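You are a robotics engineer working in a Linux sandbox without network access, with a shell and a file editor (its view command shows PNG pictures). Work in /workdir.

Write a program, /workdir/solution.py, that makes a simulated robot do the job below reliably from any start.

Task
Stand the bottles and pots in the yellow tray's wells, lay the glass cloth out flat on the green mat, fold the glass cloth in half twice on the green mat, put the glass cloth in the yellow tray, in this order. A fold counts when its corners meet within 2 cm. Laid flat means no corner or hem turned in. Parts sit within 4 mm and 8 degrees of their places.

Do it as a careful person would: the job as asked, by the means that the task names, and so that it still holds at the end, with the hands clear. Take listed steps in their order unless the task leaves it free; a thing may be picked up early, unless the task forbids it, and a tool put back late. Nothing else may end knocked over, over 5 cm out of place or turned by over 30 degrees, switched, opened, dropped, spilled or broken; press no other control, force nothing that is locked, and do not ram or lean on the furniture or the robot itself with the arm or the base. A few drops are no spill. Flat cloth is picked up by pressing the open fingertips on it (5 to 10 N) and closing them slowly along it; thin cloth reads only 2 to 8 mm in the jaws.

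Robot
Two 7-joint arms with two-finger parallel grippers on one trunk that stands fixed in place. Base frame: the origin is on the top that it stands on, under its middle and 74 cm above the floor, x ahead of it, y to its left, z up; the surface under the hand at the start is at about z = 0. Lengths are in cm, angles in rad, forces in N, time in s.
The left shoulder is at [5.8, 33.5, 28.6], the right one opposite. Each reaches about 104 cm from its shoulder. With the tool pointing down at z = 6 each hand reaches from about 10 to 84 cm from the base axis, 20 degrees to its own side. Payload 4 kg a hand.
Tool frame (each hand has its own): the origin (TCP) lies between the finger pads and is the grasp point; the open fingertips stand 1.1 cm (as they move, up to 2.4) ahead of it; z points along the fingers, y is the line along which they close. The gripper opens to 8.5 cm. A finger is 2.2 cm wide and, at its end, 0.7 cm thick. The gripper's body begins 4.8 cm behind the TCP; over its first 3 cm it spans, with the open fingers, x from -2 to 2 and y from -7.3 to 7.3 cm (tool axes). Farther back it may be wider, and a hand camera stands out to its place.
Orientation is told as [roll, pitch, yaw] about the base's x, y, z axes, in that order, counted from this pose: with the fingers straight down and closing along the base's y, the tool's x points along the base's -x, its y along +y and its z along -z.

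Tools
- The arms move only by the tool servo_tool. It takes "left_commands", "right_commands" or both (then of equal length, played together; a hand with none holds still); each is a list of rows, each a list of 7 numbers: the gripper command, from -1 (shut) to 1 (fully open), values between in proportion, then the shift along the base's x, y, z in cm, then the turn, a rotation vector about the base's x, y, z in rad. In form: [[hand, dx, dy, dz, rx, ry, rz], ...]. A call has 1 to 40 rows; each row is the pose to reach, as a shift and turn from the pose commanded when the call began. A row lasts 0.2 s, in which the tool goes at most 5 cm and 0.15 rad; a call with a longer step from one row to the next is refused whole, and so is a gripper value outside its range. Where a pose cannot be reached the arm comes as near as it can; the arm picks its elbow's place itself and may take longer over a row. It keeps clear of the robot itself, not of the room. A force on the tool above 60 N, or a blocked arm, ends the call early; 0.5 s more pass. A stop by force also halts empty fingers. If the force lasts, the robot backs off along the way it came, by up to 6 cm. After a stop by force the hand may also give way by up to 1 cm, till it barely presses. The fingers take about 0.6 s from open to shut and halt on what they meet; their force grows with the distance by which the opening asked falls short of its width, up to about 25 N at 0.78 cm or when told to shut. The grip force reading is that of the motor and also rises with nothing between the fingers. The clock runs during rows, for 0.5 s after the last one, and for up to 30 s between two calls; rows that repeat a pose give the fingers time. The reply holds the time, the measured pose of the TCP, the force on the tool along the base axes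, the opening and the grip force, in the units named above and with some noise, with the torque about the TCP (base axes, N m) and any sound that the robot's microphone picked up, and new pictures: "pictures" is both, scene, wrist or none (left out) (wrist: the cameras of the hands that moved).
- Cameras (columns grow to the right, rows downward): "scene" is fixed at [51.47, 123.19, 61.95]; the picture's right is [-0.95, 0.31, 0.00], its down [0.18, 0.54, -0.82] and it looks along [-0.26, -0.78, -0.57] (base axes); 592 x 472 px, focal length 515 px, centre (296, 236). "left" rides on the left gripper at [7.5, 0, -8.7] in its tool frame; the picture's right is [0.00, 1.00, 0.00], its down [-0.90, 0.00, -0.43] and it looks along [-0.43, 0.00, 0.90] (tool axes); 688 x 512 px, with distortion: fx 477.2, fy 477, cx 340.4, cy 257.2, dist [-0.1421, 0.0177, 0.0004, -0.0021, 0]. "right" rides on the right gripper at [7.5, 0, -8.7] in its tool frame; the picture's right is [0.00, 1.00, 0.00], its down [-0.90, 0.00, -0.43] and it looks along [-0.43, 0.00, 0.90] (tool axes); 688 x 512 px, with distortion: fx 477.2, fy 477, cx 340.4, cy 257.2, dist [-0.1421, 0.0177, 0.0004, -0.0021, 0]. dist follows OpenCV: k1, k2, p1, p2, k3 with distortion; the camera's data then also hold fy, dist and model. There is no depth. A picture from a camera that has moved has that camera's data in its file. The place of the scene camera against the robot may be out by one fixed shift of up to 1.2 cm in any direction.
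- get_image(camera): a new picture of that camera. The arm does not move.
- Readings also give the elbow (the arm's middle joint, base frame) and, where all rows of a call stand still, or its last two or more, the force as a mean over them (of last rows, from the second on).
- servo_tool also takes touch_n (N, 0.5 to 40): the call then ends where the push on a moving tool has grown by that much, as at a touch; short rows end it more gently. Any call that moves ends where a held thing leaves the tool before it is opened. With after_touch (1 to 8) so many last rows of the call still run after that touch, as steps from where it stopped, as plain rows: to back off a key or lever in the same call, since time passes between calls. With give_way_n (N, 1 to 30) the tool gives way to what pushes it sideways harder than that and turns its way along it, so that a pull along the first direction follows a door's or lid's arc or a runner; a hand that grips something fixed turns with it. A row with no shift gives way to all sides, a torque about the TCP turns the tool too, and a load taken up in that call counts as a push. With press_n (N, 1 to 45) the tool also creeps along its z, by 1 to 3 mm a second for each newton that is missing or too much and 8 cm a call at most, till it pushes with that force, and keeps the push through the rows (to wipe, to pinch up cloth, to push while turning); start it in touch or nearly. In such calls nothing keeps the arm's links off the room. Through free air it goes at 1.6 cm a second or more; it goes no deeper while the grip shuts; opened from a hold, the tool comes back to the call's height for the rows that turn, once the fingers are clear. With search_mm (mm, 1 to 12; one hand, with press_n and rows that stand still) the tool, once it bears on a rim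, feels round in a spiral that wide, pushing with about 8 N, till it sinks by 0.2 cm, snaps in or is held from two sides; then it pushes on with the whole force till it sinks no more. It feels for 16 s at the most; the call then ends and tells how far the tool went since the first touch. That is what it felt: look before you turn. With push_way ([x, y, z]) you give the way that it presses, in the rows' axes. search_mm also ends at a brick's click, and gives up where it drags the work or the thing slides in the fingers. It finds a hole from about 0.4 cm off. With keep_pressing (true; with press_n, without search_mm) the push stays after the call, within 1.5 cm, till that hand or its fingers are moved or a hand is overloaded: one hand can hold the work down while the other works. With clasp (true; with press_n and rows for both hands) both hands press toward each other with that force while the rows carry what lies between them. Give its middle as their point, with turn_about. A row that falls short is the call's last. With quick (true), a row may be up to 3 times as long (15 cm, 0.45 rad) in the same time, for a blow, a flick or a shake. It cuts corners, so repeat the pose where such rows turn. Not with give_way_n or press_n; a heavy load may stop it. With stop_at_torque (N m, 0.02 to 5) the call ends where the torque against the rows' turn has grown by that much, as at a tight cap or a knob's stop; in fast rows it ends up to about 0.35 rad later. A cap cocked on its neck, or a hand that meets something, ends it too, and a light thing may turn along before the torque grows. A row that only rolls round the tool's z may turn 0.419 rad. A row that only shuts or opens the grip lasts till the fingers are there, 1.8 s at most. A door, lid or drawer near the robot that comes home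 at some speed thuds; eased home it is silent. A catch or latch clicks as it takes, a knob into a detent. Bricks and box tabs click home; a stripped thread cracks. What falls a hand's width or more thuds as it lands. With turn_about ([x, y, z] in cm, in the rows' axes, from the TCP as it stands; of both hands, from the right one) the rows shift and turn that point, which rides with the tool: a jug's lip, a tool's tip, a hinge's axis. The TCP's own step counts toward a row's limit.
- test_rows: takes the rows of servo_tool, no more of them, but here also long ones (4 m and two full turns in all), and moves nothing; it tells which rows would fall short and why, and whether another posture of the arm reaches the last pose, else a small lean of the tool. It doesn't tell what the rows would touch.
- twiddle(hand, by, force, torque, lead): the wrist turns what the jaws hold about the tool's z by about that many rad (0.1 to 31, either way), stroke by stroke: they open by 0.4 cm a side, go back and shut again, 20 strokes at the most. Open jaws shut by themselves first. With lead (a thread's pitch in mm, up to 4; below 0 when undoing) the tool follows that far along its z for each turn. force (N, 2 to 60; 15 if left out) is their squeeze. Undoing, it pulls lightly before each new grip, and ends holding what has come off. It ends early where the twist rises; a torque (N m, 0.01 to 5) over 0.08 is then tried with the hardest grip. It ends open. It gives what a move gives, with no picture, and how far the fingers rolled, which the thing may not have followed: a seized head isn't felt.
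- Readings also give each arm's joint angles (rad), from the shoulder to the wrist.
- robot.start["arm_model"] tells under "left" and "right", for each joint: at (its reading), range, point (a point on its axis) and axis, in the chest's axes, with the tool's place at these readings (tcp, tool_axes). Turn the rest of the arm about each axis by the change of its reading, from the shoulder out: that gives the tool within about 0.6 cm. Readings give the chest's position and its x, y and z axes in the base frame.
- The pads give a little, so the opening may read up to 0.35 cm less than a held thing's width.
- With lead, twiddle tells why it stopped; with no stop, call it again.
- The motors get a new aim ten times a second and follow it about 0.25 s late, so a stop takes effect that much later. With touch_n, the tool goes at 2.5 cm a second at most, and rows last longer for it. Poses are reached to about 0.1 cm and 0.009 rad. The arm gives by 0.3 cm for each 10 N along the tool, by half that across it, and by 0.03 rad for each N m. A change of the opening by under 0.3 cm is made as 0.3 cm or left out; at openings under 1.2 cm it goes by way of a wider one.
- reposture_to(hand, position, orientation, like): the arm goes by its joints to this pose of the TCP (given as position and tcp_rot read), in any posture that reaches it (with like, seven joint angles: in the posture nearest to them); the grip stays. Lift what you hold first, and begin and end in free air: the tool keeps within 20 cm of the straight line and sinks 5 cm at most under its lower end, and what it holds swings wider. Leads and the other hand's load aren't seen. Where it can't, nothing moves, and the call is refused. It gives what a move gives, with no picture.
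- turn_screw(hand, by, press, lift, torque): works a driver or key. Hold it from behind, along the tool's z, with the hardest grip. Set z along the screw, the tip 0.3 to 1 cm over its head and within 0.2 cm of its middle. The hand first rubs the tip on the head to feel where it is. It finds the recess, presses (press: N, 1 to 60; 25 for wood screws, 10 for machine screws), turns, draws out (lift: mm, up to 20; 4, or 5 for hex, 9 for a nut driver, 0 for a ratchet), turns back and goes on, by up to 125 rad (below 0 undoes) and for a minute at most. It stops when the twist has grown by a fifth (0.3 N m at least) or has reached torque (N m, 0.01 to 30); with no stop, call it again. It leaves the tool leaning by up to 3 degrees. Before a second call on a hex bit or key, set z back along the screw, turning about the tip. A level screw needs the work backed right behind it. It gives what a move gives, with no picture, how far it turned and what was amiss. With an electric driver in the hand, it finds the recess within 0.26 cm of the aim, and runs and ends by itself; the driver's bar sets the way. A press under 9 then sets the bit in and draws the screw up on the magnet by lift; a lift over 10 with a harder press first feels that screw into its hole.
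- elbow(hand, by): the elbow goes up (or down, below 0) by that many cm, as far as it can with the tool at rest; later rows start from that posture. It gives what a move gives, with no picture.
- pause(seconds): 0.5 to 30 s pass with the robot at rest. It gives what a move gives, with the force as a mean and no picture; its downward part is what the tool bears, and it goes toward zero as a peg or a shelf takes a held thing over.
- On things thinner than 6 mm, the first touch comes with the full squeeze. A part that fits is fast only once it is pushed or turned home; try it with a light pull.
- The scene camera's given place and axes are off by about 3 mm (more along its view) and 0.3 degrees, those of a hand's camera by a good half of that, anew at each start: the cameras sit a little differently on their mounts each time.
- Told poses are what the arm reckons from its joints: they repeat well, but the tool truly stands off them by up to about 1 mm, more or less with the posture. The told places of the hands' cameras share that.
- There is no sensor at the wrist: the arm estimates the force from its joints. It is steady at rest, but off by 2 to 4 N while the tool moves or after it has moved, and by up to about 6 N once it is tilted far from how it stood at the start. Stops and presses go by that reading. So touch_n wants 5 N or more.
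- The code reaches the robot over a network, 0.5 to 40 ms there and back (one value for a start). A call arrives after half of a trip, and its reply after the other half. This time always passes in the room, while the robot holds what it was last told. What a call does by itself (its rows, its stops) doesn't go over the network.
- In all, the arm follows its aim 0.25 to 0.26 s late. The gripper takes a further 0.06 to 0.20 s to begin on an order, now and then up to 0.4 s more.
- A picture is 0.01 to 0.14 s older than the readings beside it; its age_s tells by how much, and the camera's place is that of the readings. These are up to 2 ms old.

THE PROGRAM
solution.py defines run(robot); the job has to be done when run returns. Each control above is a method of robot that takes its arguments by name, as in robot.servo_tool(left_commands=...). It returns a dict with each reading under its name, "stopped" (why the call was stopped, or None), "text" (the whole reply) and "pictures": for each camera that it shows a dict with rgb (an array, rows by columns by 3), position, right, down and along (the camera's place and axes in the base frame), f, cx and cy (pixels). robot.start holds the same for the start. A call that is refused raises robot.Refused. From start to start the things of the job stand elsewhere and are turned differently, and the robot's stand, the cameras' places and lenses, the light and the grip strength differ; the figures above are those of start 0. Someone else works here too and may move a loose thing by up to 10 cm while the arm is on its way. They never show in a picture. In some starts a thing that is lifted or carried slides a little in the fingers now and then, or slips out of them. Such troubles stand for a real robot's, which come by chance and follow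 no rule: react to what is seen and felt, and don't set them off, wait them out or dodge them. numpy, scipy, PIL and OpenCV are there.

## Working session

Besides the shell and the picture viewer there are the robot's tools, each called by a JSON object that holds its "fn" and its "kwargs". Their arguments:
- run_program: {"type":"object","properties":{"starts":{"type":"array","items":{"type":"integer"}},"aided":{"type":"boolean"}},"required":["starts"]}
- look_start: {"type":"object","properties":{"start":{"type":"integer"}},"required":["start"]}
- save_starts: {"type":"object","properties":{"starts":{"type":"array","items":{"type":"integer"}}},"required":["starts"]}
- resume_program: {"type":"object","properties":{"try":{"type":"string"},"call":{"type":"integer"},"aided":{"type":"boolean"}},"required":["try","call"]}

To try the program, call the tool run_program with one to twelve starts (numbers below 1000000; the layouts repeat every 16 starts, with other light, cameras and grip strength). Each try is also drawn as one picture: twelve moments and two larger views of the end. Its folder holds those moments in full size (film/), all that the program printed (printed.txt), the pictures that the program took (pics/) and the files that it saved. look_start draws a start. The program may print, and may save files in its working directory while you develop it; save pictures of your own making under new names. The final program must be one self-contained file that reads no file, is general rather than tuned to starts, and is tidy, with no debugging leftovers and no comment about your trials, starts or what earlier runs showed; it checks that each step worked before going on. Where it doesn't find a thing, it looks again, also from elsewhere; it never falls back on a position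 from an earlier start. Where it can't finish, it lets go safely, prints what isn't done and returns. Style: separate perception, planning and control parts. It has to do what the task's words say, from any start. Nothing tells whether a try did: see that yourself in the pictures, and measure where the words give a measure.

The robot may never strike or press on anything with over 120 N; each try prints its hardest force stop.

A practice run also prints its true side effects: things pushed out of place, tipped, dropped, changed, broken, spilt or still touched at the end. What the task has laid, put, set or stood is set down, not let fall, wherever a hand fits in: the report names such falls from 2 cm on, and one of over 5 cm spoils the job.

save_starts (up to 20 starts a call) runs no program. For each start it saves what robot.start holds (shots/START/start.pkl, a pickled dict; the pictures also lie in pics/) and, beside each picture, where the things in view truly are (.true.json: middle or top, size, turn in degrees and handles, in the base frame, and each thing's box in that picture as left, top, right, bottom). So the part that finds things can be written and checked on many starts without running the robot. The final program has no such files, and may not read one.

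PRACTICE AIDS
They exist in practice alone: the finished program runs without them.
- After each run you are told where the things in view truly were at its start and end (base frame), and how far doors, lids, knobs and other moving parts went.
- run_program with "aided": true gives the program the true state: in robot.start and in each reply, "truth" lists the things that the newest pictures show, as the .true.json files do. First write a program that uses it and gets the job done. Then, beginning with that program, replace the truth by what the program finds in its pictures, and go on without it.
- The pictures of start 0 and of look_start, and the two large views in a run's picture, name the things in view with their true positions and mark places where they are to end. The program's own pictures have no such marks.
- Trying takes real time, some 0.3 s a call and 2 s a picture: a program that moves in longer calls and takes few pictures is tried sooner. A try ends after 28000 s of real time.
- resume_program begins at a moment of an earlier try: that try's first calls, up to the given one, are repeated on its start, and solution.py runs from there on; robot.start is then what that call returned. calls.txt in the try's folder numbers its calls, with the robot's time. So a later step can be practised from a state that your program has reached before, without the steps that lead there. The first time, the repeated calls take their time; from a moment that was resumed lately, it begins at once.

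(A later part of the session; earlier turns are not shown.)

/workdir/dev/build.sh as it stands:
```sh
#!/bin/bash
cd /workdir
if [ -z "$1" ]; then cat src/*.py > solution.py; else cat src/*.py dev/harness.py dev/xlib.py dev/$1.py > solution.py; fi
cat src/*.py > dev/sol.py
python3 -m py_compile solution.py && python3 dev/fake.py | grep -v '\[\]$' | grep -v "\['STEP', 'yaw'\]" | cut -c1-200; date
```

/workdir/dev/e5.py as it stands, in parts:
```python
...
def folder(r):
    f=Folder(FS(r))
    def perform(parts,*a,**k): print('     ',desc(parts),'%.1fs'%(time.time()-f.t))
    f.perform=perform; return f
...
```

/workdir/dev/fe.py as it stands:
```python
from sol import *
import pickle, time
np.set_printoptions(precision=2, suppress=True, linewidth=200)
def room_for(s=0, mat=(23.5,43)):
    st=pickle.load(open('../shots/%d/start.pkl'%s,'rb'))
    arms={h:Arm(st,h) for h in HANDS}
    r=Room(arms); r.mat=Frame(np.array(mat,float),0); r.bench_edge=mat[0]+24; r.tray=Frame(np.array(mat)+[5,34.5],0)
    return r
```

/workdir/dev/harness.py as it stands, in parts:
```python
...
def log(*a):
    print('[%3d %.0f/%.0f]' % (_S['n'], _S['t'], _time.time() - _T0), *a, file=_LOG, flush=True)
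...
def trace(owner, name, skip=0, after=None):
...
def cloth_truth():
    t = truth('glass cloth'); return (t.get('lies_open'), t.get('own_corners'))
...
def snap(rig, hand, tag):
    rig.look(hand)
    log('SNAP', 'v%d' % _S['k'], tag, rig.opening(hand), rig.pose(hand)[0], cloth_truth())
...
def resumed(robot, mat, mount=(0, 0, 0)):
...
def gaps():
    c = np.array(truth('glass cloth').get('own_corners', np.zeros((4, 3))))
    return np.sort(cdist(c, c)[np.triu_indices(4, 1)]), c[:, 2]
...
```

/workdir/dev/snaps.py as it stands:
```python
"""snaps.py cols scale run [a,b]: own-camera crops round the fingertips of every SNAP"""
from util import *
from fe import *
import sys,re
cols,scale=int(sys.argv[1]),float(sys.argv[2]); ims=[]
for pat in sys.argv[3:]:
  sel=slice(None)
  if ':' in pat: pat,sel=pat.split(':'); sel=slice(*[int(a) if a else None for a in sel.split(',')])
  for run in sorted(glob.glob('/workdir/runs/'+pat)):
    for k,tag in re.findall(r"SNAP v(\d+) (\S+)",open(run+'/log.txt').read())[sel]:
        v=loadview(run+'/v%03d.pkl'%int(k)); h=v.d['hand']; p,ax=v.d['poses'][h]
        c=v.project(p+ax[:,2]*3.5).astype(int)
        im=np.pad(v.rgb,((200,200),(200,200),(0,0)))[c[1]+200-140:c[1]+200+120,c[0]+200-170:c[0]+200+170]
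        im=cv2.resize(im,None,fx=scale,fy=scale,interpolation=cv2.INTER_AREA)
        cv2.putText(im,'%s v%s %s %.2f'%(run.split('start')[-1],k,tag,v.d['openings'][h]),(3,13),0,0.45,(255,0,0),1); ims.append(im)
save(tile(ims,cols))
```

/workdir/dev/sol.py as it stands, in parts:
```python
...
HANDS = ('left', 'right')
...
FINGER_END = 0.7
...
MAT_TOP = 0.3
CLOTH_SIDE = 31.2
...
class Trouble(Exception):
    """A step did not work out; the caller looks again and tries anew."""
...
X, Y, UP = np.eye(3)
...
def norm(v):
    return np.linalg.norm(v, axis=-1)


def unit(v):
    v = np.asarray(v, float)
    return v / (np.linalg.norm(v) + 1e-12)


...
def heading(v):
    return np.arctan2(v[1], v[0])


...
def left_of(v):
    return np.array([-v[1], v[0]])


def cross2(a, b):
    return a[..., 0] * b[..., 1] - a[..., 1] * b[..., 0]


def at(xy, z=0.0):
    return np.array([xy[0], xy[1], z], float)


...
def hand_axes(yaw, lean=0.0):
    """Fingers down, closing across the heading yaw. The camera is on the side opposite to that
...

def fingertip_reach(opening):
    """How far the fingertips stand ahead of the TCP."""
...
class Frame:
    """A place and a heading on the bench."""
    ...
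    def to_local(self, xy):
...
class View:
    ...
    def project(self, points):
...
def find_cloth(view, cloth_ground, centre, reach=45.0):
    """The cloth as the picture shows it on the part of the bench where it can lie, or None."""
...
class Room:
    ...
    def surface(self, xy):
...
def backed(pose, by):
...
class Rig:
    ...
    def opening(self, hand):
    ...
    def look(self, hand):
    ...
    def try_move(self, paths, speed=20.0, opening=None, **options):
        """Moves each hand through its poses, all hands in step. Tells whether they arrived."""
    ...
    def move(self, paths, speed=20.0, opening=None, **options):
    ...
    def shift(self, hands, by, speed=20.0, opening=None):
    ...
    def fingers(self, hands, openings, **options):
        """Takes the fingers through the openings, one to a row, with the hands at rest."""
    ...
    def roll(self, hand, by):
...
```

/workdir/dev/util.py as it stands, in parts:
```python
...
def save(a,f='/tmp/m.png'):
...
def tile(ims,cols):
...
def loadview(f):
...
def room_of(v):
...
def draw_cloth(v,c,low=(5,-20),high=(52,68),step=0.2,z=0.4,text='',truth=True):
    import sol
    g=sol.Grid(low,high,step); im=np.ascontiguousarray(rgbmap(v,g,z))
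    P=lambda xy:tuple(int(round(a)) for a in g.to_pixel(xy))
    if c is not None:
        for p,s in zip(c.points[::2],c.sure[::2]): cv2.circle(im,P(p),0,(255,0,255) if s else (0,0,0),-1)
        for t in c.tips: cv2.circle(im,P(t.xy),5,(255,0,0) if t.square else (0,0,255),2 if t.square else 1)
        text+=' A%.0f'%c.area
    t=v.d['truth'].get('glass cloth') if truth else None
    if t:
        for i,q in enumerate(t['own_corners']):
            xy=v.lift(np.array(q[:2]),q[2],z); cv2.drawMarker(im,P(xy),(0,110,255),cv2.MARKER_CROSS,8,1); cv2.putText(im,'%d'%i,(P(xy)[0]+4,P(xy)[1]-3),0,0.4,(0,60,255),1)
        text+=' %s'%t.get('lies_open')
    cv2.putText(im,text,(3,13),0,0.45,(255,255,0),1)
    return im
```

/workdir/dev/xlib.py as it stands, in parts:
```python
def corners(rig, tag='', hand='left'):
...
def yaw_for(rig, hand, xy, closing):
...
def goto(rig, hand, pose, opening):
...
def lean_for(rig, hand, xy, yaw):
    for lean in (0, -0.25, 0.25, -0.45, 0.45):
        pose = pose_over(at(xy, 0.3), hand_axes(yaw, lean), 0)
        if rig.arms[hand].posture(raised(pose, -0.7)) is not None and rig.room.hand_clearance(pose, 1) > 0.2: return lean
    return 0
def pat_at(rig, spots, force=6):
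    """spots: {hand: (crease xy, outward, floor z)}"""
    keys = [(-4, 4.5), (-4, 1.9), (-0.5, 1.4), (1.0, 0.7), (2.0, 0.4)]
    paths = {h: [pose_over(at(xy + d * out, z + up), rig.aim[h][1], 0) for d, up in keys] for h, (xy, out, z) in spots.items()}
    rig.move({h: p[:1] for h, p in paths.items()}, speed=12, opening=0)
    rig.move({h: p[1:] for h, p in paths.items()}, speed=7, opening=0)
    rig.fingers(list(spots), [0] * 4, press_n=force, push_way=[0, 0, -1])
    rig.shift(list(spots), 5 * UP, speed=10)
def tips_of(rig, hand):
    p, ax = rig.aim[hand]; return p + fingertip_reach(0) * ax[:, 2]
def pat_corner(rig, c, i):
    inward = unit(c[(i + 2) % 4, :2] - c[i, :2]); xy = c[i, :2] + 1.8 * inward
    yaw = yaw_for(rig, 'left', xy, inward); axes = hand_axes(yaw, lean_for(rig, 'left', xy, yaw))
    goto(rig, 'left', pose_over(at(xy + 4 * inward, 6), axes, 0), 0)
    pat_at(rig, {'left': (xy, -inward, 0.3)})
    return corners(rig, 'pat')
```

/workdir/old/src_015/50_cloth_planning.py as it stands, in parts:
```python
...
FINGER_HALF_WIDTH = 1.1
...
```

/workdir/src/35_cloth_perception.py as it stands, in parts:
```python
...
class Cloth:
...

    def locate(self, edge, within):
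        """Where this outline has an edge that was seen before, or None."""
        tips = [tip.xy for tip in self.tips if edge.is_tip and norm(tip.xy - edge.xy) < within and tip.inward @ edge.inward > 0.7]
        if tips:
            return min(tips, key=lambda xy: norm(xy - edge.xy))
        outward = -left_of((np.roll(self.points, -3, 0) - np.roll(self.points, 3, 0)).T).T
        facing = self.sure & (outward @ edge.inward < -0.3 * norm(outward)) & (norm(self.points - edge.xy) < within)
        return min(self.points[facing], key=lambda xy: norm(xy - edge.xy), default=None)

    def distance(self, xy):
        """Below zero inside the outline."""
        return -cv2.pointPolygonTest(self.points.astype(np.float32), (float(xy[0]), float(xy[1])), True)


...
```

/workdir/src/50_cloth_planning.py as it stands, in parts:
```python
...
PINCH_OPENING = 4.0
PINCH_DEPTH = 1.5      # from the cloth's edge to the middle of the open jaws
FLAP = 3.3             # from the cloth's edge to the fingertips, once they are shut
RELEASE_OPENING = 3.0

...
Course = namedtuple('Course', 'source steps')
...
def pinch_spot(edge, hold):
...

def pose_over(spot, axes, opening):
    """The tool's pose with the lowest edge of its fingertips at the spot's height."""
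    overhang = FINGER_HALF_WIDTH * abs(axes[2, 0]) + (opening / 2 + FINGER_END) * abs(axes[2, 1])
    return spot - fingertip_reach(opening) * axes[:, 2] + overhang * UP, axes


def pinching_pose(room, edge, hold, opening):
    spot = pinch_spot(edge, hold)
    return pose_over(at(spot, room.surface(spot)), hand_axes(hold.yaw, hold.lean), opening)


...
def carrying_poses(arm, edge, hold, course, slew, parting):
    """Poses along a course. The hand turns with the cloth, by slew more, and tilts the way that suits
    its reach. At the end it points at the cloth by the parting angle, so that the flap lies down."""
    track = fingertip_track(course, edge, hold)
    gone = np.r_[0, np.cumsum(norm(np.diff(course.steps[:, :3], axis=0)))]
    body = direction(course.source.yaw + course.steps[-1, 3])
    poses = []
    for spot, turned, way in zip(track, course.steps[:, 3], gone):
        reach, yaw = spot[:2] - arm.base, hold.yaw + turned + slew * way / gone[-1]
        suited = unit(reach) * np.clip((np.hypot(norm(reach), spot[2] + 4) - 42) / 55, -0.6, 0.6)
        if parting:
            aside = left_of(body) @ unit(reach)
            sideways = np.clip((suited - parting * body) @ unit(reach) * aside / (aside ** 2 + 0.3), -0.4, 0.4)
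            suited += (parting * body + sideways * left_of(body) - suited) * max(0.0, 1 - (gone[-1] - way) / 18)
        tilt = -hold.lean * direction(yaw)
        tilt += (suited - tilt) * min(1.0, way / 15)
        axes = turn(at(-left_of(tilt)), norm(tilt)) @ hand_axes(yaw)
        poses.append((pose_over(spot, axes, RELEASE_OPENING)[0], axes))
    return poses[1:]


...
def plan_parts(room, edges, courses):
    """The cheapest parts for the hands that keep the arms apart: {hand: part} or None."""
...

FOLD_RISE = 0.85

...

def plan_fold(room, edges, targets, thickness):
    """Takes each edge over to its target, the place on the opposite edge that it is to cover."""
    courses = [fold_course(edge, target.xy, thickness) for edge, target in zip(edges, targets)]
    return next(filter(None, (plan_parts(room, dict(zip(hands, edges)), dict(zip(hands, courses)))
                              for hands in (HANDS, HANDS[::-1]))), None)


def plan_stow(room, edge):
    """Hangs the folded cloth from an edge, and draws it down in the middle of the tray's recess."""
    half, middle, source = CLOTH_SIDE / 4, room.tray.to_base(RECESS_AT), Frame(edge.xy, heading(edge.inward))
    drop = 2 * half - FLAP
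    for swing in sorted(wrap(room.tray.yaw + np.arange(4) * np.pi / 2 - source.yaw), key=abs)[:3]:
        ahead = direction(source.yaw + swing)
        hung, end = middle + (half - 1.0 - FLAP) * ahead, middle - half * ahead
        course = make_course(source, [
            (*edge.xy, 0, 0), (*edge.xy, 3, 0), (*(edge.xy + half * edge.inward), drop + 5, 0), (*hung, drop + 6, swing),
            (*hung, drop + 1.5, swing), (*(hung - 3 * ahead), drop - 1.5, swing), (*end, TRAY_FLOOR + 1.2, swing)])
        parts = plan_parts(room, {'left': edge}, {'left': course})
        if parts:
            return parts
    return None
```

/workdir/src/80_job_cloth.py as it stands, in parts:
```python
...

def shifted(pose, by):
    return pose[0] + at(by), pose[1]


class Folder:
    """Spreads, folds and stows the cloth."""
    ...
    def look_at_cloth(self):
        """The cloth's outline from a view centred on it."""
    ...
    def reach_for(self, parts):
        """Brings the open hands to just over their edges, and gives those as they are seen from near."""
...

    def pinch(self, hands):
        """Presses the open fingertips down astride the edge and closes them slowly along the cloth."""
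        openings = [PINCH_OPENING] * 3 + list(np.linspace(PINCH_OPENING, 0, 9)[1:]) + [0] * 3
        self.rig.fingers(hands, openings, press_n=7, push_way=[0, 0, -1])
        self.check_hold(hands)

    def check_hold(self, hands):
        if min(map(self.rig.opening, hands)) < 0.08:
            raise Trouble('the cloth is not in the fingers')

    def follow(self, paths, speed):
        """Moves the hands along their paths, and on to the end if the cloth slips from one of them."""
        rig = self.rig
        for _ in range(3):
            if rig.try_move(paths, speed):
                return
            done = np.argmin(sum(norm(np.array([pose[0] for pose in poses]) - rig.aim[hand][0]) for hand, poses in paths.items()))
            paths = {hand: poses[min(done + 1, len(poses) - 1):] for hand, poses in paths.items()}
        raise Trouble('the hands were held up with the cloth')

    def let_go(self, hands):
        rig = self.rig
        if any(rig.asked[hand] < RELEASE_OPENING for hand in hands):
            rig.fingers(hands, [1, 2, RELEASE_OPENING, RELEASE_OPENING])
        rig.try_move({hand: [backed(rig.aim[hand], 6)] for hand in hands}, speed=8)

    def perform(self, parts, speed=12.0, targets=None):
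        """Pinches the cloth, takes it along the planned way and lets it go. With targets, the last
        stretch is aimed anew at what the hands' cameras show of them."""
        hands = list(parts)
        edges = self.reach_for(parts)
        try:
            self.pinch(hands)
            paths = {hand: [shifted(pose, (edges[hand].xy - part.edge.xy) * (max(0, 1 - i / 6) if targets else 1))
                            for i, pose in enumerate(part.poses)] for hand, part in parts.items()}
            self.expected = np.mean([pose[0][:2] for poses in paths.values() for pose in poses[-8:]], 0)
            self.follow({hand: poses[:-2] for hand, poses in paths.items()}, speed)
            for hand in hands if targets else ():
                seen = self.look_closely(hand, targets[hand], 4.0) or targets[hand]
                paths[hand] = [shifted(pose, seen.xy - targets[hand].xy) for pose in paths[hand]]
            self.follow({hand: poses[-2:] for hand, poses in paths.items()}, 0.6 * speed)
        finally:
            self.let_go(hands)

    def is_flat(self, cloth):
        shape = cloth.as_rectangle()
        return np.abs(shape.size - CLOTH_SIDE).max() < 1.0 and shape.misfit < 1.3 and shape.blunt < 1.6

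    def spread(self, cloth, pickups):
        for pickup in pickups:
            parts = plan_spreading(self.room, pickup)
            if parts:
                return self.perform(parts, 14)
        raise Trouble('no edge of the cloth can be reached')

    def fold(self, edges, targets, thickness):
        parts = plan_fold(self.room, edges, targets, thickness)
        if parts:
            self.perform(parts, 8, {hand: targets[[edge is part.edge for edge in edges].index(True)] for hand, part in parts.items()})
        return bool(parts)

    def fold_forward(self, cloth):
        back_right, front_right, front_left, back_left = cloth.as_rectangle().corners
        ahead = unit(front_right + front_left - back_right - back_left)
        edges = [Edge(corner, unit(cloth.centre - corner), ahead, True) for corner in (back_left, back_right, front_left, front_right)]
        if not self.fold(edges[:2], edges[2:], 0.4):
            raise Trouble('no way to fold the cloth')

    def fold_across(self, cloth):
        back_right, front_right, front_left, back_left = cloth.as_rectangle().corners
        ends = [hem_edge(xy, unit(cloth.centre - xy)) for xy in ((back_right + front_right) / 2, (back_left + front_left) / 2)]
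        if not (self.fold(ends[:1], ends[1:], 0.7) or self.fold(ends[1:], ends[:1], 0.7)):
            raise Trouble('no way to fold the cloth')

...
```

```bash
cd /workdir/dev; cut -c1-230 ../runs/018_start5/log.txt | sed 's/, \[ *-*0\.[0-9]* *-*0\.[0-9]*\], \[ *0\.[0-9]* *-*0\.[0-9]*\], True//g'; python3 snaps.py 5 0.8 '018_*:3,14'
```

```text
[  0 313/0] BEGUN
[  1 313/1] SNAP v1 start 8.51 (15.6,51.3,2.1) (45.2,48.6,2.2) (43.1,17.8,0.4) (12.7,22.4,0.4)
[  9 325/15] SNAP v2 pat 0.0 (15.6,51.3,2.1) (45.8,49.1,1.4) (43.1,17.8,0.4) (12.7,22.4,0.4)
[ 18 338/29] SNAP v3 pat 0.0 (15.3,51.9,1.2) (45.8,49.1,1.4) (43.1,17.8,0.4) (12.7,22.4,0.4)
[ 23 346/36] look_at_cloth () -> cloth ('v4', 993, 2, '(F([28.99 35.37] -0.107), [31.61 31.49], 0.75, 1.10)', (0.99, [[15.3, 51.9, 1.2], [45.8, 49.1, 1.4], [43.1, 17.8, 0.4], [12.7, 22.4, 0.4]]))
[ 28 358/46] look_closely (left, ([14.96 52.72]), 2.20) -> ([14.7  51.72]) ('v5', array([-0.27, -1.  ]))
[ 29 358/47] look_closely (right, ([11.6  21.41]), 2.20) -> ([13.1  21.71]) ('v6', array([1.5, 0.3]))
[ 32 370/73] pinch ((left, right)) -> None ([0.45, 0.67], [array([15.99, 50.85,  3.02]), array([14.68, 22.67,  2.99])], [7.0, 6.7])
[ 33 370/75] SNAP v7 pinched 0.45 (16.2,50.9,1.8) (44.5,49.3,1.5) (41.7,18.1,0.4) (14.1,21.8,0.3)
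[ 34 373/84] tips [array([22.79, 49.73, 10.52]), array([20.84, 21.95, 10.33])]
[ 35 373/85] SNAP v8 step3 0.16 (23.2,50.3,11.7) (43.8,49.1,1.5) (42.9,17.9,0.4) (20.7,20.4,9.7)
[ 36 374/90] tips [array([27.54, 49.24, 14.58]), array([24.69, 21.66, 14.77])]
[ 37 374/91] SNAP v9 step5 0.16 (27.9,49.7,15.8) (43.0,48.8,1.5) (43.3,17.7,0.4) (24.6,20.2,14.1)
[ 38 376/96] tips [array([33.91, 48.91, 12.68]), array([30.47, 20.89, 12.66])]
[ 39 376/97] SNAP v10 step7 0.16 (34.3,49.2,14.0) (43.0,48.8,1.4) (43.3,17.7,0.4) (30.3,19.4,11.9)
[ 40 378/102] tips [array([37.05, 48.59, 10.15]), array([33.6 , 20.55, 10.2 ])]
[ 41 378/103] SNAP v11 step8 0.16 (37.6,48.7,11.3) (43.0,48.8,1.4) (43.3,17.7,0.4) (33.3,19.1,9.5)
[ 42 378/104] look_closely (left, ([46.39 49.34]), 4.00) -> ([42.87 48.75]) ('v12', array([-3.52, -0.59]))
[ 43 378/106] look_closely (right, ([43.02 18.03]), 4.00) -> ([43.12 17.78]) ('v13', array([ 0.1 , -0.25]))
[ 44 380/112] tips [array([36.66, 47.68,  6.91]), array([36.83, 19.97,  6.93])]
[ 45 380/113] SNAP v14 step9 0.16 (37.4,47.6,8.1) (43.0,48.8,1.4) (43.3,17.7,0.4) (36.6,18.5,6.1)
[ 46 380/115] look_closely (left, ([42.87 48.75]), 4.00) -> ([42.79 48.81]) ('v15', array([-0.08,  0.06]))
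[ 47 380/117] look_closely (right, ([43.12 17.78]), 4.00) -> ([43.12 17.74]) ('v16', array([-0.  , -0.04]))
[ 48 383/124] tips [array([39.71, 47.41,  2.21]), array([39.95, 19.59,  2.24])]
[ 49 383/125] SNAP v17 step10 0.16 (40.6,47.2,3.1) (43.2,49.0,0.7) (43.3,17.6,0.4) (39.5,18.1,1.5)
[ 52 386/132] SNAP v18 let 3.01 (37.2,48.8,2.0) (43.0,48.9,1.4) (43.4,17.7,0.4) (38.5,18.1,1.3)
[ 53 386/133] SNAP v19 let 3.01 (37.2,48.8,2.0) (43.0,48.9,1.4) (43.4,17.7,0.4) (38.5,18.1,1.3)
[ 58 392/147] SNAP v20 patted 0.0 (37.1,48.7,2.0) (43.0,48.9,1.6) (43.4,17.8,0.4) (39.7,18.0,0.8)
[ 59 392/148] SNAP v21 patted 0.0 (37.1,48.7,2.0) (43.0,48.9,1.6) (43.4,17.8,0.4) (39.7,18.0,0.8)
[ 67 406/160] look_at_cloth () -> cloth ('v22', 458, 4, '(F([36.02 33.6 ] -0.002), [14.43 31.75], 0.54, 0.64)', (0.46, [[37.1, 48.7, 2.0], [43.0, 48.9, 1.6], [43.4, 17.8, 0.4], [39.7, 18.0, 0.8]]))
[ 67 406/160] NOTE [ 3.73  5.92 30.83 31.09 31.13 31.58] [2.  1.6 0.4 0.8]
```

View /tmp/m.png

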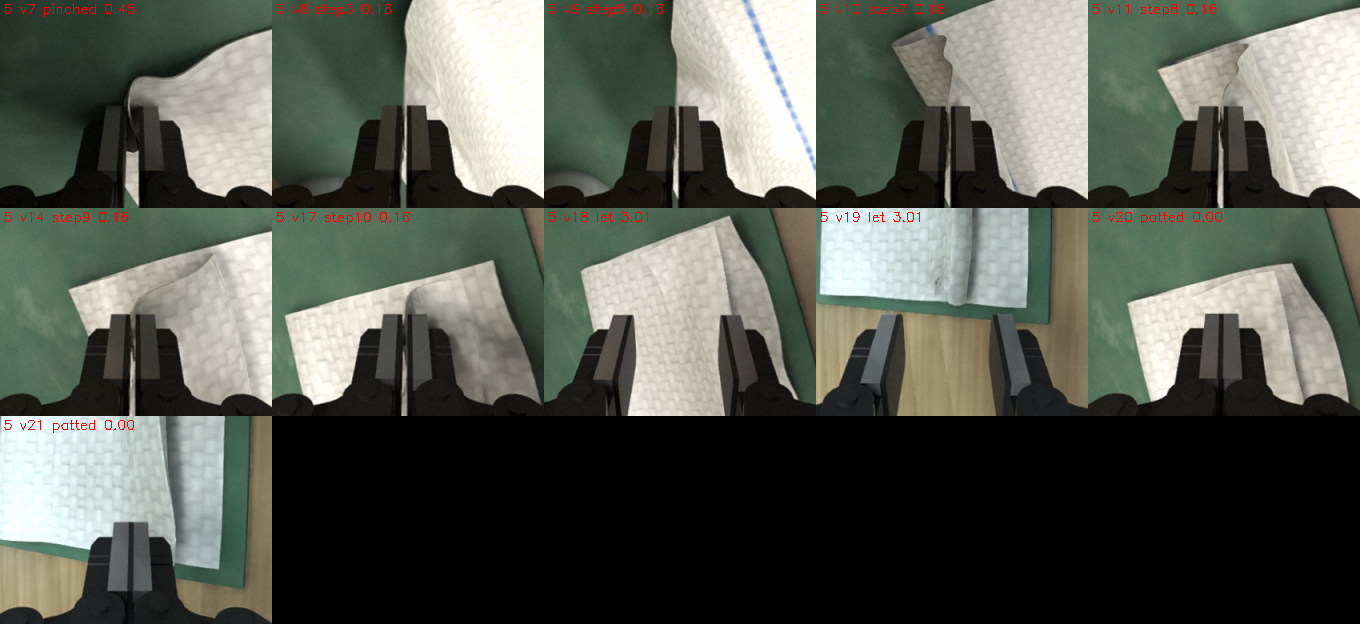

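```bash
cd /workdir/dev; ls ../runs/018_start5/film; python3 - <<'EOF'
from util import *
from fe import *
ims=[]
for k in (11,14,17,18,19,22):
    v=loadview('../runs/018_start5/v%03d.pkl'%k); im=v.rgb.copy()
    for i,q in enumerate(v.d['truth']['glass cloth']['own_corners']):
        p=tuple(int(a) for a in v.project(np.array(q))); cv2.drawMarker(im,p,(255,0,0),cv2.MARKER_CROSS,10,1); cv2.putText(im,str(i),p,0,0.5,(255,0,0),1)
    if k==22: im=cv2.resize(im[128:384,172:516],None,fx=2,fy=2)
    ims.append(cv2.resize(im,None,fx=0.75,fy=0.75,interpolation=cv2.INTER_AREA))
save(tile(ims,3))
EOF
```

```text
00_313s.png
01_313s.png
02_332s.png
03_332s.png
04_351s.png
05_351s.png
06_370s.png
07_370s.png
08_390s.png
09_390s.png
10_406s.png
11_406s.png
```

View /tmp/m.png

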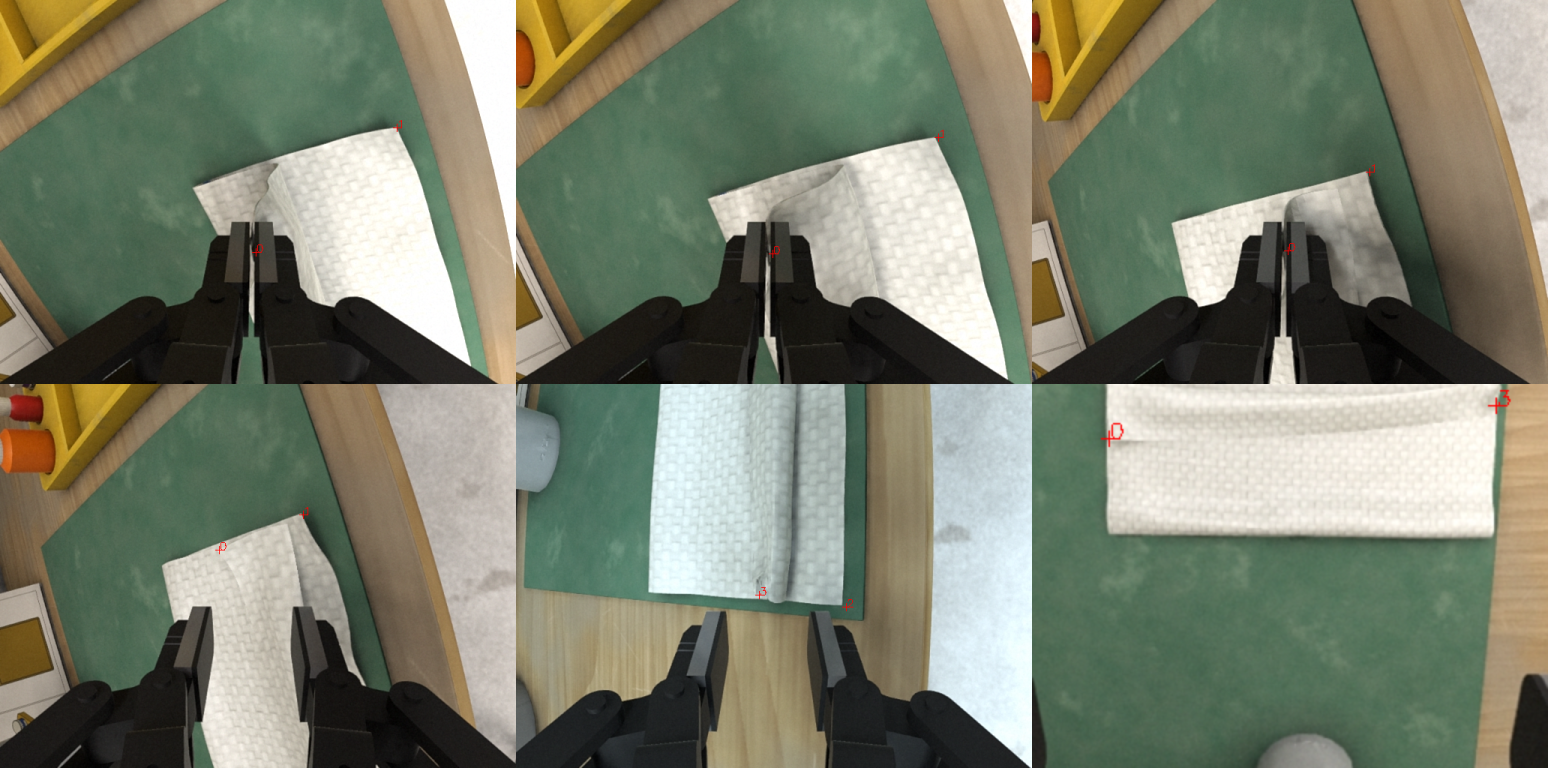

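```bash
cd /workdir/dev; python3 - <<'EOF'
from util import *
from fe import *
ims=[]
for run,ks in (('018_start5',(9,10,11,13,14,16,17)),('016_start5',(4,5,12))):
  for k in ks:
    v=loadview('../runs/%s/v%03d.pkl'%(run,k)); r=room_of(v); p,ax=v.d['poses'][v.d['hand']]; tip=p+2.4*ax[:,2]
    c=find_cloth(v,r.cloth_ground,tip[:2],17)
    ahead=unit([0.99,-0.11]) if k!=12 else np.array([0,1.])
    out=-left_of((np.roll(c.points,-3,0)-np.roll(c.points,3,0)).T).T; out/=norm(out)[:,None]
    loc=Frame(tip[:2],heading(ahead)).to_local(c.points)
    res=[]
    for s in (-1,1):
        m=c.sure&(s*out@ahead>0.85)&(np.abs(loc[:,1])<6)
        res.append((m.sum(),np.percentile(loc[m,0],[10,50,90]) if m.any() else None))
    print(run,k,tip,res, res[1][1][1]-res[0][1][1] if res[0][0] and res[1][0] else None)
    ims.append(draw_cloth(v,c,tip[:2]-18,tip[:2]+18,0.12,text='v%d'%k))
save(tile(ims,5))
EOF
```

```text
018_start5 9 [27.55 49.21 14.53] [(np.int64(31), array([-3.39, -3.08, -2.18])), (np.int64(36), array([15.76, 15.96, 16.35]))] 19.041128528092496
018_start5 10 [33.91 48.82 12.66] [(np.int64(24), array([-6.7 , -6.55, -6.34])), (np.int64(33), array([9.28, 9.66, 9.94]))] 16.20582655154856
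018_start5 11 [37.04 48.52 10.09] [(np.int64(18), array([-8.16, -8.03, -7.79])), (np.int64(34), array([6.04, 6.54, 6.8 ]))] 14.574460493171165
018_start5 13 [33.61 20.61 10.24] [(np.int64(47), array([-6.04, -5.79, -5.33])), (np.int64(38), array([8.99, 9.32, 9.64]))] 15.104249632017636
018_start5 14 [36.7  47.66  6.95] [(np.int64(14), array([-8.08, -7.99, -7.87])), (np.int64(38), array([6.15, 6.68, 6.95]))] 14.670828138978536
018_start5 16 [36.91 19.98  6.89] [(np.int64(48), array([-9.98, -9.8 , -9.39])), (np.int64(38), array([5.66, 5.98, 6.31]))] 15.77905989990288
018_start5 17 [39.76 47.33  2.16] [(np.int64(15), array([-11.29, -11.26, -11.21])), (np.int64(18), array([2.96, 3.16, 3.48]))] 14.422704385753853
016_start5 4 [37.1  48.55  6.16] [(np.int64(22), array([-8.26, -8.12, -8.03])), (np.int64(31), array([5.42, 6.61, 6.73]))] 14.726182787661553
016_start5 5 [33.31 20.42  6.05] [(np.int64(42), array([-7.61, -7.56, -7.53])), (np.int64(35), array([8.59, 8.78, 8.92]))] 16.346705522536205
016_start5 12 [35.63 40.09  6.23] [(np.int64(65), array([-15.62, -14.91, -13.69])), (np.int64(60), array([7.67, 7.8 , 8.  ]))] 22.7114569944905
```

View /tmp/m.png

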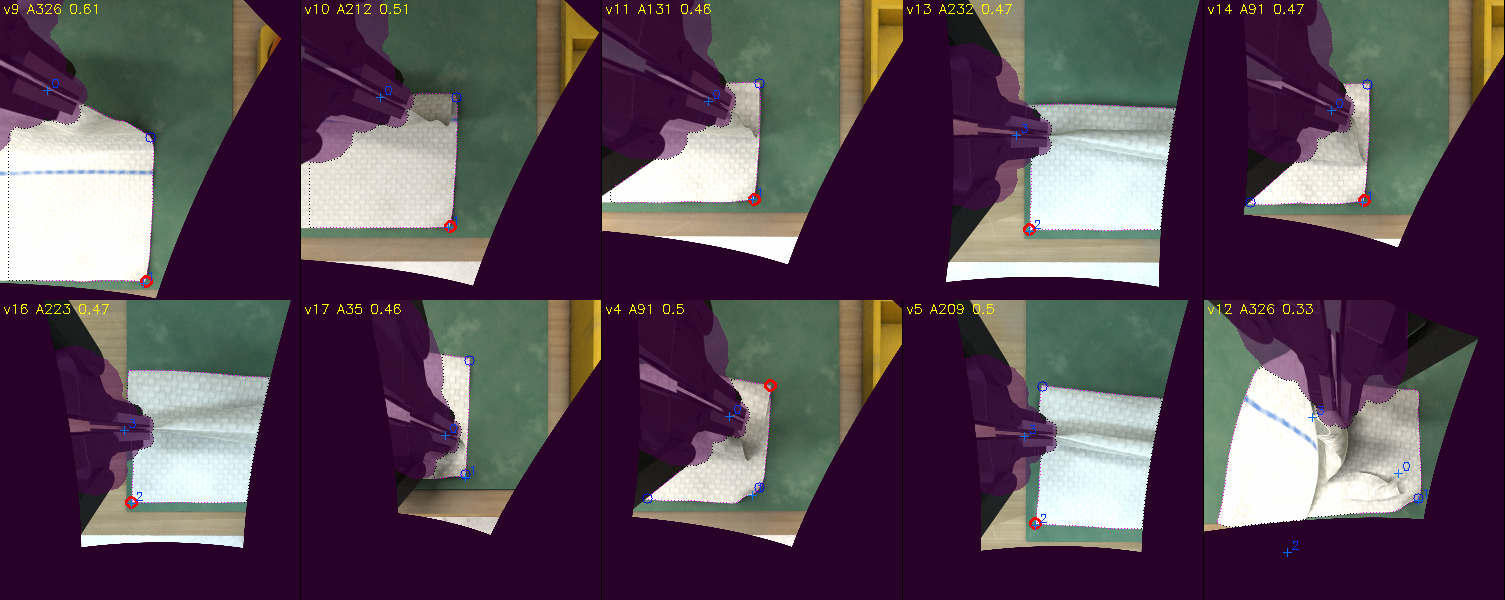

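```bash
cd /workdir; python3 - <<'EOF'
def sub(f,a,b):
    s=open(f).read(); assert s.count(a)>=1,(f,a); open(f,'w').write(s.replace(a,b,1))
def cut(f,a,b,new):
    s=open(f).read(); i=s.index(a); j=s.index(b,i) if b else len(s); open(f,'w').write(s[:i]+new+s[j:])
P='src/50_cloth_planning.py'
cut(P,'def pose_over','def pinching_pose','''def pose_over(spot, axes, opening, floor):
    """The tool's pose with its fingertips at the spot, or so much higher that they clear the floor."""
    overhang = FINGER_HALF_WIDTH * abs(axes[2, 0]) + (opening / 2 + FINGER_END) * abs(axes[2, 1])
    return at(spot, max(spot[2], floor + overhang)) - fingertip_reach(opening) * axes[:, 2], axes


''')
sub(P,'pose_over(at(spot, room.surface(spot)), hand_axes(hold.yaw, hold.lean), opening)','pose_over(at(spot), hand_axes(hold.yaw, hold.lean), opening, room.surface(spot))')
sub(P,'(gone[-1] - way) / 18)','(gone[-1] - way) / 11)')
sub(P,'poses.append((pose_over(spot, axes, RELEASE_OPENING)[0], axes))','poses.append(pose_over(spot, axes, RELEASE_OPENING, course.steps[-1, 2]))')
sub(P,'FLAP = 3.3 ','FLAP = 3.0 ')
sub(P,'RELEASE_OPENING = 3.0','RELEASE_OPENING = 2.4')
cut(P,'FOLD_RISE =','def plan_fold','''# The fingertips' way over a fold, ahead of the crease and above it, in shares of the length that is
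# turned over. Along it the cloth hangs nearly straight down and does not drag what stays behind.
FOLD_ARC = np.array([(-1.05, 0.22), (-0.65, 0.48), (-0.25, 0.78), (0.05, 0.95), (0.3, 0.8), (0.52, 0.6),
                     (0.72, 0.38), (0.9, 0.17), (1.03, 0.0)])
BEFORE_APEX, PAST_APEX = 2, 6

Fold = namedtuple('Fold', 'crease ahead length top')


def fold_track(fold):
    return np.array([at(fold.crease + s * fold.length * fold.ahead, fold.top + h * fold.length) for s, h in FOLD_ARC])


def fold_between(edge, target, top):
    """The fold that takes an edge to its target, leaving the cloth's top at that height."""
    return Fold((edge.xy + target.xy) / 2, unit(target.xy - edge.xy), norm(target.xy - edge.xy) / 2 - FLAP, top)


def fold_course(edge, fold):
    steps = np.vstack([at(edge.xy), fold_track(fold) + at(FLAP * fold.ahead)])
    return Course(Frame(edge.xy, heading(-fold.ahead)), np.c_[steps, np.zeros(len(steps))])


# A fingertip's way over a raised flap: outward from its root, and above the cloth.
PAT_WAY = ((-3.5, 4.5), (-3.5, 2.0), (-0.8, 1.4), (0.7, 0.5))


''')
cut(P,'def plan_fold','def plan_stow','''def plan_fold(room, edges, targets, top):
    """Takes each edge over to its target, the place on the opposite edge that it is to cover."""
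    courses = [fold_course(edge, fold_between(edge, target, top)) for edge, target in zip(edges, targets)]
    for hands in (HANDS, HANDS[::-1]):
        parts = plan_parts(room, dict(zip(hands, edges)), dict(zip(hands, courses)))
        if parts:
            return parts, dict(zip(hands, targets))
    return None


''')
C='src/35_cloth_perception.py'
cut(C,'    def locate(','    def distance(','''    def facing(self, way, least):
        """The clearly seen points at which the outline faces that way."""
        along = np.roll(self.points, -3, 0) - np.roll(self.points, 3, 0)
        return self.points[self.sure & (cross2(way, along) > least * norm(along))]

    def locate(self, edge, within):
        """Where this outline has an edge that was seen before, or None."""
        found = [tip.xy for tip in self.tips if edge.is_tip and norm(tip.xy - edge.xy) < within and tip.inward @ edge.inward > 0.7] \\
            or [xy for xy in self.facing(-edge.inward, 0.3) if norm(xy - edge.xy) < within]
        return min(found, key=lambda xy: norm(xy - edge.xy), default=None)

    def width_at(self, xy, ahead):
        """The distance between the outline's back and front edges beside xy, or None."""
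        back, front = (Frame(xy, heading(ahead)).to_local(self.facing(s * ahead, 0.85)) for s in (-1, 1))
        back, front = (side[(np.abs(side[:, 1]) < 6) & (s * side[:, 0] > 2)] for s, side in ((-1, back), (1, front)))
        if min(len(back), len(front)) < 5:
            return None
        opposite = np.argsort(np.abs(front[:, 1] - np.median(back[:, 1])))[:len(back)]
        return np.median(front[opposite, 0]) - np.median(back[:, 0])

''')
J='src/80_job_cloth.py'
cut(J,'    def pinch(','    def follow(','''    def pinch(self, hands):
        """Presses the open fingertips down astride the edge and closes them slowly along the cloth."""
        openings = [PINCH_OPENING] * 3 + list(np.linspace(PINCH_OPENING, 0, 9)[1:]) + [0] * 3
        self.rig.fingers(hands, openings, press_n=7, push_way=[0, 0, -1])
        self.rig.shift(hands, 2 * UP, speed=5)
        self.check_hold(hands)

    def check_hold(self, hands):
        if min(map(self.rig.opening, hands)) < 0.08:
            raise Trouble('the cloth is not in the fingers')

''')
cut(J,'    def let_go(','    def is_flat(','''    def let_go(self, hands):
        rig = self.rig
        if any(rig.asked[hand] < RELEASE_OPENING for hand in hands):
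            rig.fingers(hands, [1.2, RELEASE_OPENING, RELEASE_OPENING])
        rig.try_move({hand: [backed(rig.aim[hand], 5)] for hand in hands}, speed=8)

    def pat(self, flaps, top):
        """Presses down the flaps that pinches have left standing; flaps is {hand: (root, outward)}."""
        rig = self.rig

        def way(steps):
            return {hand: [pose_over(at(root + out * outward), rig.aim[hand][1], 0, top + up) for out, up in steps]
                    for hand, (root, outward) in flaps.items()}

        rig.move(way(PAT_WAY[:1]), speed=12, opening=0)
        for steps in (PAT_WAY[1:], ((0.7, 1.3), (2.0, 0.5))):
            rig.move(way(steps), speed=7)
            rig.fingers(list(flaps), [0] * 3, press_n=6, push_way=[0, 0, -1])
        rig.shift(list(flaps), 5 * UP, speed=10)

    def fingertips(self, hand):
        position, axes = self.rig.aim[hand]
        return (position + fingertip_reach(0) * axes[:, 2])[:2]

    def perform(self, parts, speed=12.0):
        """Pinches the cloth, takes it along the planned way and lets it go."""
        hands = list(parts)
        edges = self.reach_for(parts)
        try:
            self.pinch(hands)
            paths = {hand: [shifted(pose, edges[hand].xy - part.edge.xy) for pose in part.poses] for hand, part in parts.items()}
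            self.expected = np.mean([pose[0][:2] for poses in paths.values() for pose in poses[-8:]], 0)
            self.follow(paths, speed)
        finally:
            self.let_go(hands)

''')
cut(J,'    def fold(','    def fold_forward(','''    def review(self, hand, fold, target, aside, half):
        """Looks at a fold that is past its apex. Gives the fold as it should be made, and by how much
        too much of the cloth has stayed behind."""
        cloth = find_cloth(self.rig.look(hand), self.room.cloth_ground, self.fingertips(hand), 16.0)
        front = cloth and cloth.locate(target, 4.5)
        width = cloth and cloth.width_at(self.fingertips(hand), fold.ahead)
        if front is not None:
            fold = fold._replace(crease=front - half * fold.ahead + aside)
        excess = 0.0 if width is None else np.clip(width - half - FOLD_BULGE, -2, 2)
        return fold._replace(length=fold.length + 1.5 * excess), excess

    def fold(self, edges, targets, top):
        """Turns the edges over on their targets. Tells whether the arms had a way to do it."""
        plan = plan_fold(self.room, edges, targets, top)
        if plan is None:
            return False
        parts, targets = plan
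        hands, folds, aside = list(parts), {}, {}
        half = CLOTH_SIDE / 2
        for hand, edge in self.reach_for(parts).items():
            fold = fold_between(parts[hand].edge, targets[hand], top)
            inside = pinch_spot(edge, parts[hand].hold) - parts[hand].edge.xy
            aside[hand] = inside - (inside @ fold.ahead) * fold.ahead
            folds[hand] = fold._replace(crease=fold.crease + aside[hand] - PINCH_DEPTH * fold.ahead)

        def stretch(start, end):
            return {hand: [pose_over(spot, pose[1], RELEASE_OPENING, top)
                           for spot, pose in zip(fold_track(folds[hand]), parts[hand].poses)][start:end] for hand in hands}

        try:
            self.pinch(hands)
            self.expected = np.mean([fold.crease + half / 2 * fold.ahead for fold in folds.values()], 0)
            for start in (0, BEFORE_APEX, BEFORE_APEX):
                self.follow(stretch(start, PAST_APEX), 9)
                self.check_hold(hands)
                excess = {}
                for hand in hands:
                    folds[hand], excess[hand] = self.review(hand, folds[hand], targets[hand], aside[hand], half)
                if max(map(abs, excess.values())) < 0.35:
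                    break
            self.follow(stretch(PAST_APEX, None), 6)
            flaps = {hand: (self.fingertips(hand), folds[hand].ahead) for hand in hands}
        finally:
            self.let_go(hands)
        self.pat(flaps, top)
        return True

''')
sub(J,'edges[2:], 0.4)','edges[2:], MAT_TOP + 0.5)')
sub(J,'ends[1:], 0.7) or self.fold(ends[1:], ends[:1], 0.7)','ends[1:], MAT_TOP + 1.0) or self.fold(ends[1:], ends[:1], MAT_TOP + 1.0)')
sub(J,'def shifted(','FOLD_BULGE = 0.2\n\n\ndef shifted(')
H='dev/harness.py'
open(H,'a').write('''
trace(Folder, 'review', 5, lambda a, r: (a[1], 'v%d' % _S['k'], a[0].rig.opening(a[1]), a[0].rig.pose(a[1])[0], cloth_truth()[1]))
_pat = Folder.pat
def _spy_pat(self, flaps, top):
    _pat(self, flaps, top)
    if SNAPS:
        for h in flaps: snap(self.rig, h, 'patted-' + h[0])
Folder.pat = _spy_pat
''')
X='dev/xlib.py'
cut(X,'def pat_at','def tips_of','')
cut(X,'def pat_corner',None,'''def pat_corner(folder, c, i):
    rig = folder.rig
    inward = unit(c[(i + 2) % 4, :2] - c[i, :2]); xy = c[i, :2] + 1.5 * inward
    yaw = yaw_for(rig, 'left', xy, inward); axes = hand_axes(yaw, lean_for(rig, 'left', xy, yaw))
    goto(rig, 'left', pose_over(at(xy + 4 * inward, 6), axes, 0, 0), 0)
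    folder.pat({'left': (xy, -inward)}, 0.4)
    return corners(rig, 'pat')
''')
sub(X,'pose_over(at(xy, 0.3), hand_axes(yaw, lean), 0)','pose_over(at(xy), hand_axes(yaw, lean), 0, 0.3)')
EOF
cat > dev/x2.py <<'EOF'
def run(robot):
    global SNAPS
    try:
        scout = resumed(robot, (23.5, 38), (0.1, 0.13, -0.45)); folder = Folder(scout); rig = scout.rig
        c = corners(rig, 'start')
        c = pat_corner(folder, c, 1); c = pat_corner(folder, c, 0)
        SNAPS = True
        folder.expected = np.array([29., 35]); cloth = folder.look_at_cloth()
        folder.fold_forward(cloth); cloth = folder.look_at_cloth(); log('NOTE', *gaps())
        folder.fold_across(cloth); cloth = folder.look_at_cloth(); log('NOTE', *gaps())
    except Exception:
        log(_tb.format_exc())
EOF
dev/build.sh x2; cd dev; python3 e5.py | cut -c1-200 | head -5
```

```text
unused: ['begin', 'far_pickups', 'hem_pickups', 'is_flat', 'spread', 'stow', 'tip_pickups', 'tips_of']
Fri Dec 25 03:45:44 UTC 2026
mat (23.5, 43) Frame(origin=array([12.6, 39. ]), yaw=0.0)
   spread      {'left': (array([13.56, -3.52]), np.float64(-3.04), 0.0, array([15.95, 53.62,  3.43]), array([-0.15, -0.31])), 'right': (array([44.6 , -0.41]), np.float64(-3.04), 0.0, array([15.48, 24.
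   fold_forwardTraceback (most recent call last):
  File "/workdir/dev/e5.py", line 29, in <module>
    r.cloth=c=square(fp.origin,0); attempt(f,'fold_forward',c)
                                   ~~~~~~~^^^^^^^^^^^^^^^^^^^^
  File "/workdir/dev/e5.py", line 21, in attempt
    try: print('  ',name,end=''); getattr(f,name)(*a)
                                  ~~~~~~~~~~~~~~~^^^^
  File "/workdir/dev/sol.py", line 1721, in fold_forward
    if not self.fold(edges[:2], edges[2:], MAT_TOP + 0.5):
           ~~~~~~~~~^^^^^^^^^^^^^^^^^^^^^^^^^^^^^^^^^^^^^
  File "/workdir/dev/sol.py", line 1689, in fold
    for hand, edge in self.reach_for(parts).items():
                      ~~~~~~~~~~~~~~^^^^^^^
  File "/workdir/dev/sol.py", line 1592, in reach_for
    rig.travel(hand, at_safe_height(hovering[hand]), None)
    ^^^^^^^^^^
AttributeError: 'NoneType' object has no attribute 'travel'
```

{"fn": "resume_program", "kwargs": {"try": "014_start5", "call": 159, "aided": true}}

```text
start 5: the program ran to its end; ended at 470 s after 96 calls; force stops 0; side effects: none; picture: runs/019_start5/film.png
truly, at the start (base frame, cm): resin bottle middle [16.9, 12.1, 4.1], turned 111.0 degrees; hardener bottle middle [8.8, 62.7, 3.3], turned -131.0 degrees; pigment pot middle [7.8, 10.8, 2.1], turned -74.0 degrees; gel coat pot middle [6.8, 78.8, 2.4], turned 139.0 degrees; glass cloth middle [30.2, 3.5, 1.7], its own corners [[26.4, 1.2, 2.8], [26.2, 9.3, 1.5], [26.7, 8.5, 1.8], [39.9, -8.0, 0.1]], 28% lying open; green mat top [23.5, 38.0, 0.3], turned -90.0 degrees; yellow tray top [32.1, 72.5, 0.4], turned -90.0 degrees; shackle pack middle [28.5, -20.0, 0.8], turned 5.0 degrees; yellow tray middle [28.5, 72.5, 1.2], turned 90.0 degrees; brown mailer right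 inner wall middle [32.0, -31.6, 0.2], turned to 0.0 degrees (shut 90.0, open 0.0)
truly, at the end (base frame, cm): resin bottle middle [17.6, 65.0, 4.5], turned -115.0 degrees; hardener bottle middle [17.7, 69.9, 3.7], turned -116.0 degrees; pigment pot middle [17.7, 74.4, 2.5], turned 24.0 degrees; gel coat pot middle [17.7, 80.1, 2.8], turned 124.0 degrees; glass cloth middle [36.1, 43.3, 1.4], its own corners [[36.7, 46.1, 1.8], [43.7, 45.7, 1.2], [41.2, 39.0, 0.6], [39.6, 51.6, 0.4]], 26% lying open; green mat top [23.5, 38.0, 0.3], turned -90.0 degrees; yellow tray top [32.1, 72.6, 0.4], turned -91.0 degrees; brown mailer right front ear middle [40.4, -39.6, 0.2], turned to -0.0 degrees (shut 90.0, open 0.0); brown mailer front wall middle [40.5, -51.0, 0.2], turned to 0.0 degrees (shut 90.0, open 0.0); brown mailer middle [32.0, -51.0, 0.2], turned 90.0 degrees; brown mailer right outer wall middle [32.0, -38.5, 0.2], turned to -0.0 degrees (shut 90.0, open 0.0); brown mailer right wall top middle [32.0, -35.0, 0.2], turned to 0.0 degrees (shut 90.0, open 0.0); brown mailer right inner wall middle [32.0, -31.6, 0.2], turned to 0.0 degrees (shut 90.0, open 0.0); brown mailer right back ear middle [23.6, -39.6, 0.2], turned to 0.0 degrees (shut 90.0, open 0.0); brown mailer back wall middle [23.4, -51.0, 0.2], turned to -0.0 degrees (shut 90.0, open 0.0); brown mailer left front ear middle [40.4, -62.4, 0.2], turned to -0.0 degrees (shut 90.0, open 0.0)
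truly, parts that move: brown mailer right inner wall turns from 90 (shut) to 0 (open) degrees: 0 at the start, 0 to 0 on the way, 0 at the end; brown mailer right wall top turns from 90 (shut) to 0 (open) degrees: 0 at the start, 0 to 0 on the way, 0 at the end; brown mailer right front ear turns from 90 (shut) to 0 (open) degrees: -0 at the start, -0 to -0 on the way, -0 at the end; brown mailer right outer wall turns from 90 (shut) to 0 (open) degrees: -0 at the start, -0 to -0 on the way, -0 at the end; brown mailer right back ear turns from 90 (shut) to 0 (open) degrees: 0 at the start, 0 to 0 on the way, 0 at the end; brown mailer front wall turns from 90 (shut) to 0 (open) degrees: 0 at the start, 0 to 0 on the way, 0 at the end; brown mailer right lid wing turns from 90 (shut) to 0 (open) degrees: 0 at the start, 0 to 0 on the way, 0 at the end; brown mailer back wall turns from 90 (shut) to 0 (open) degrees: -0 at the start, -0 to -0 on the way, -0 at the end
```

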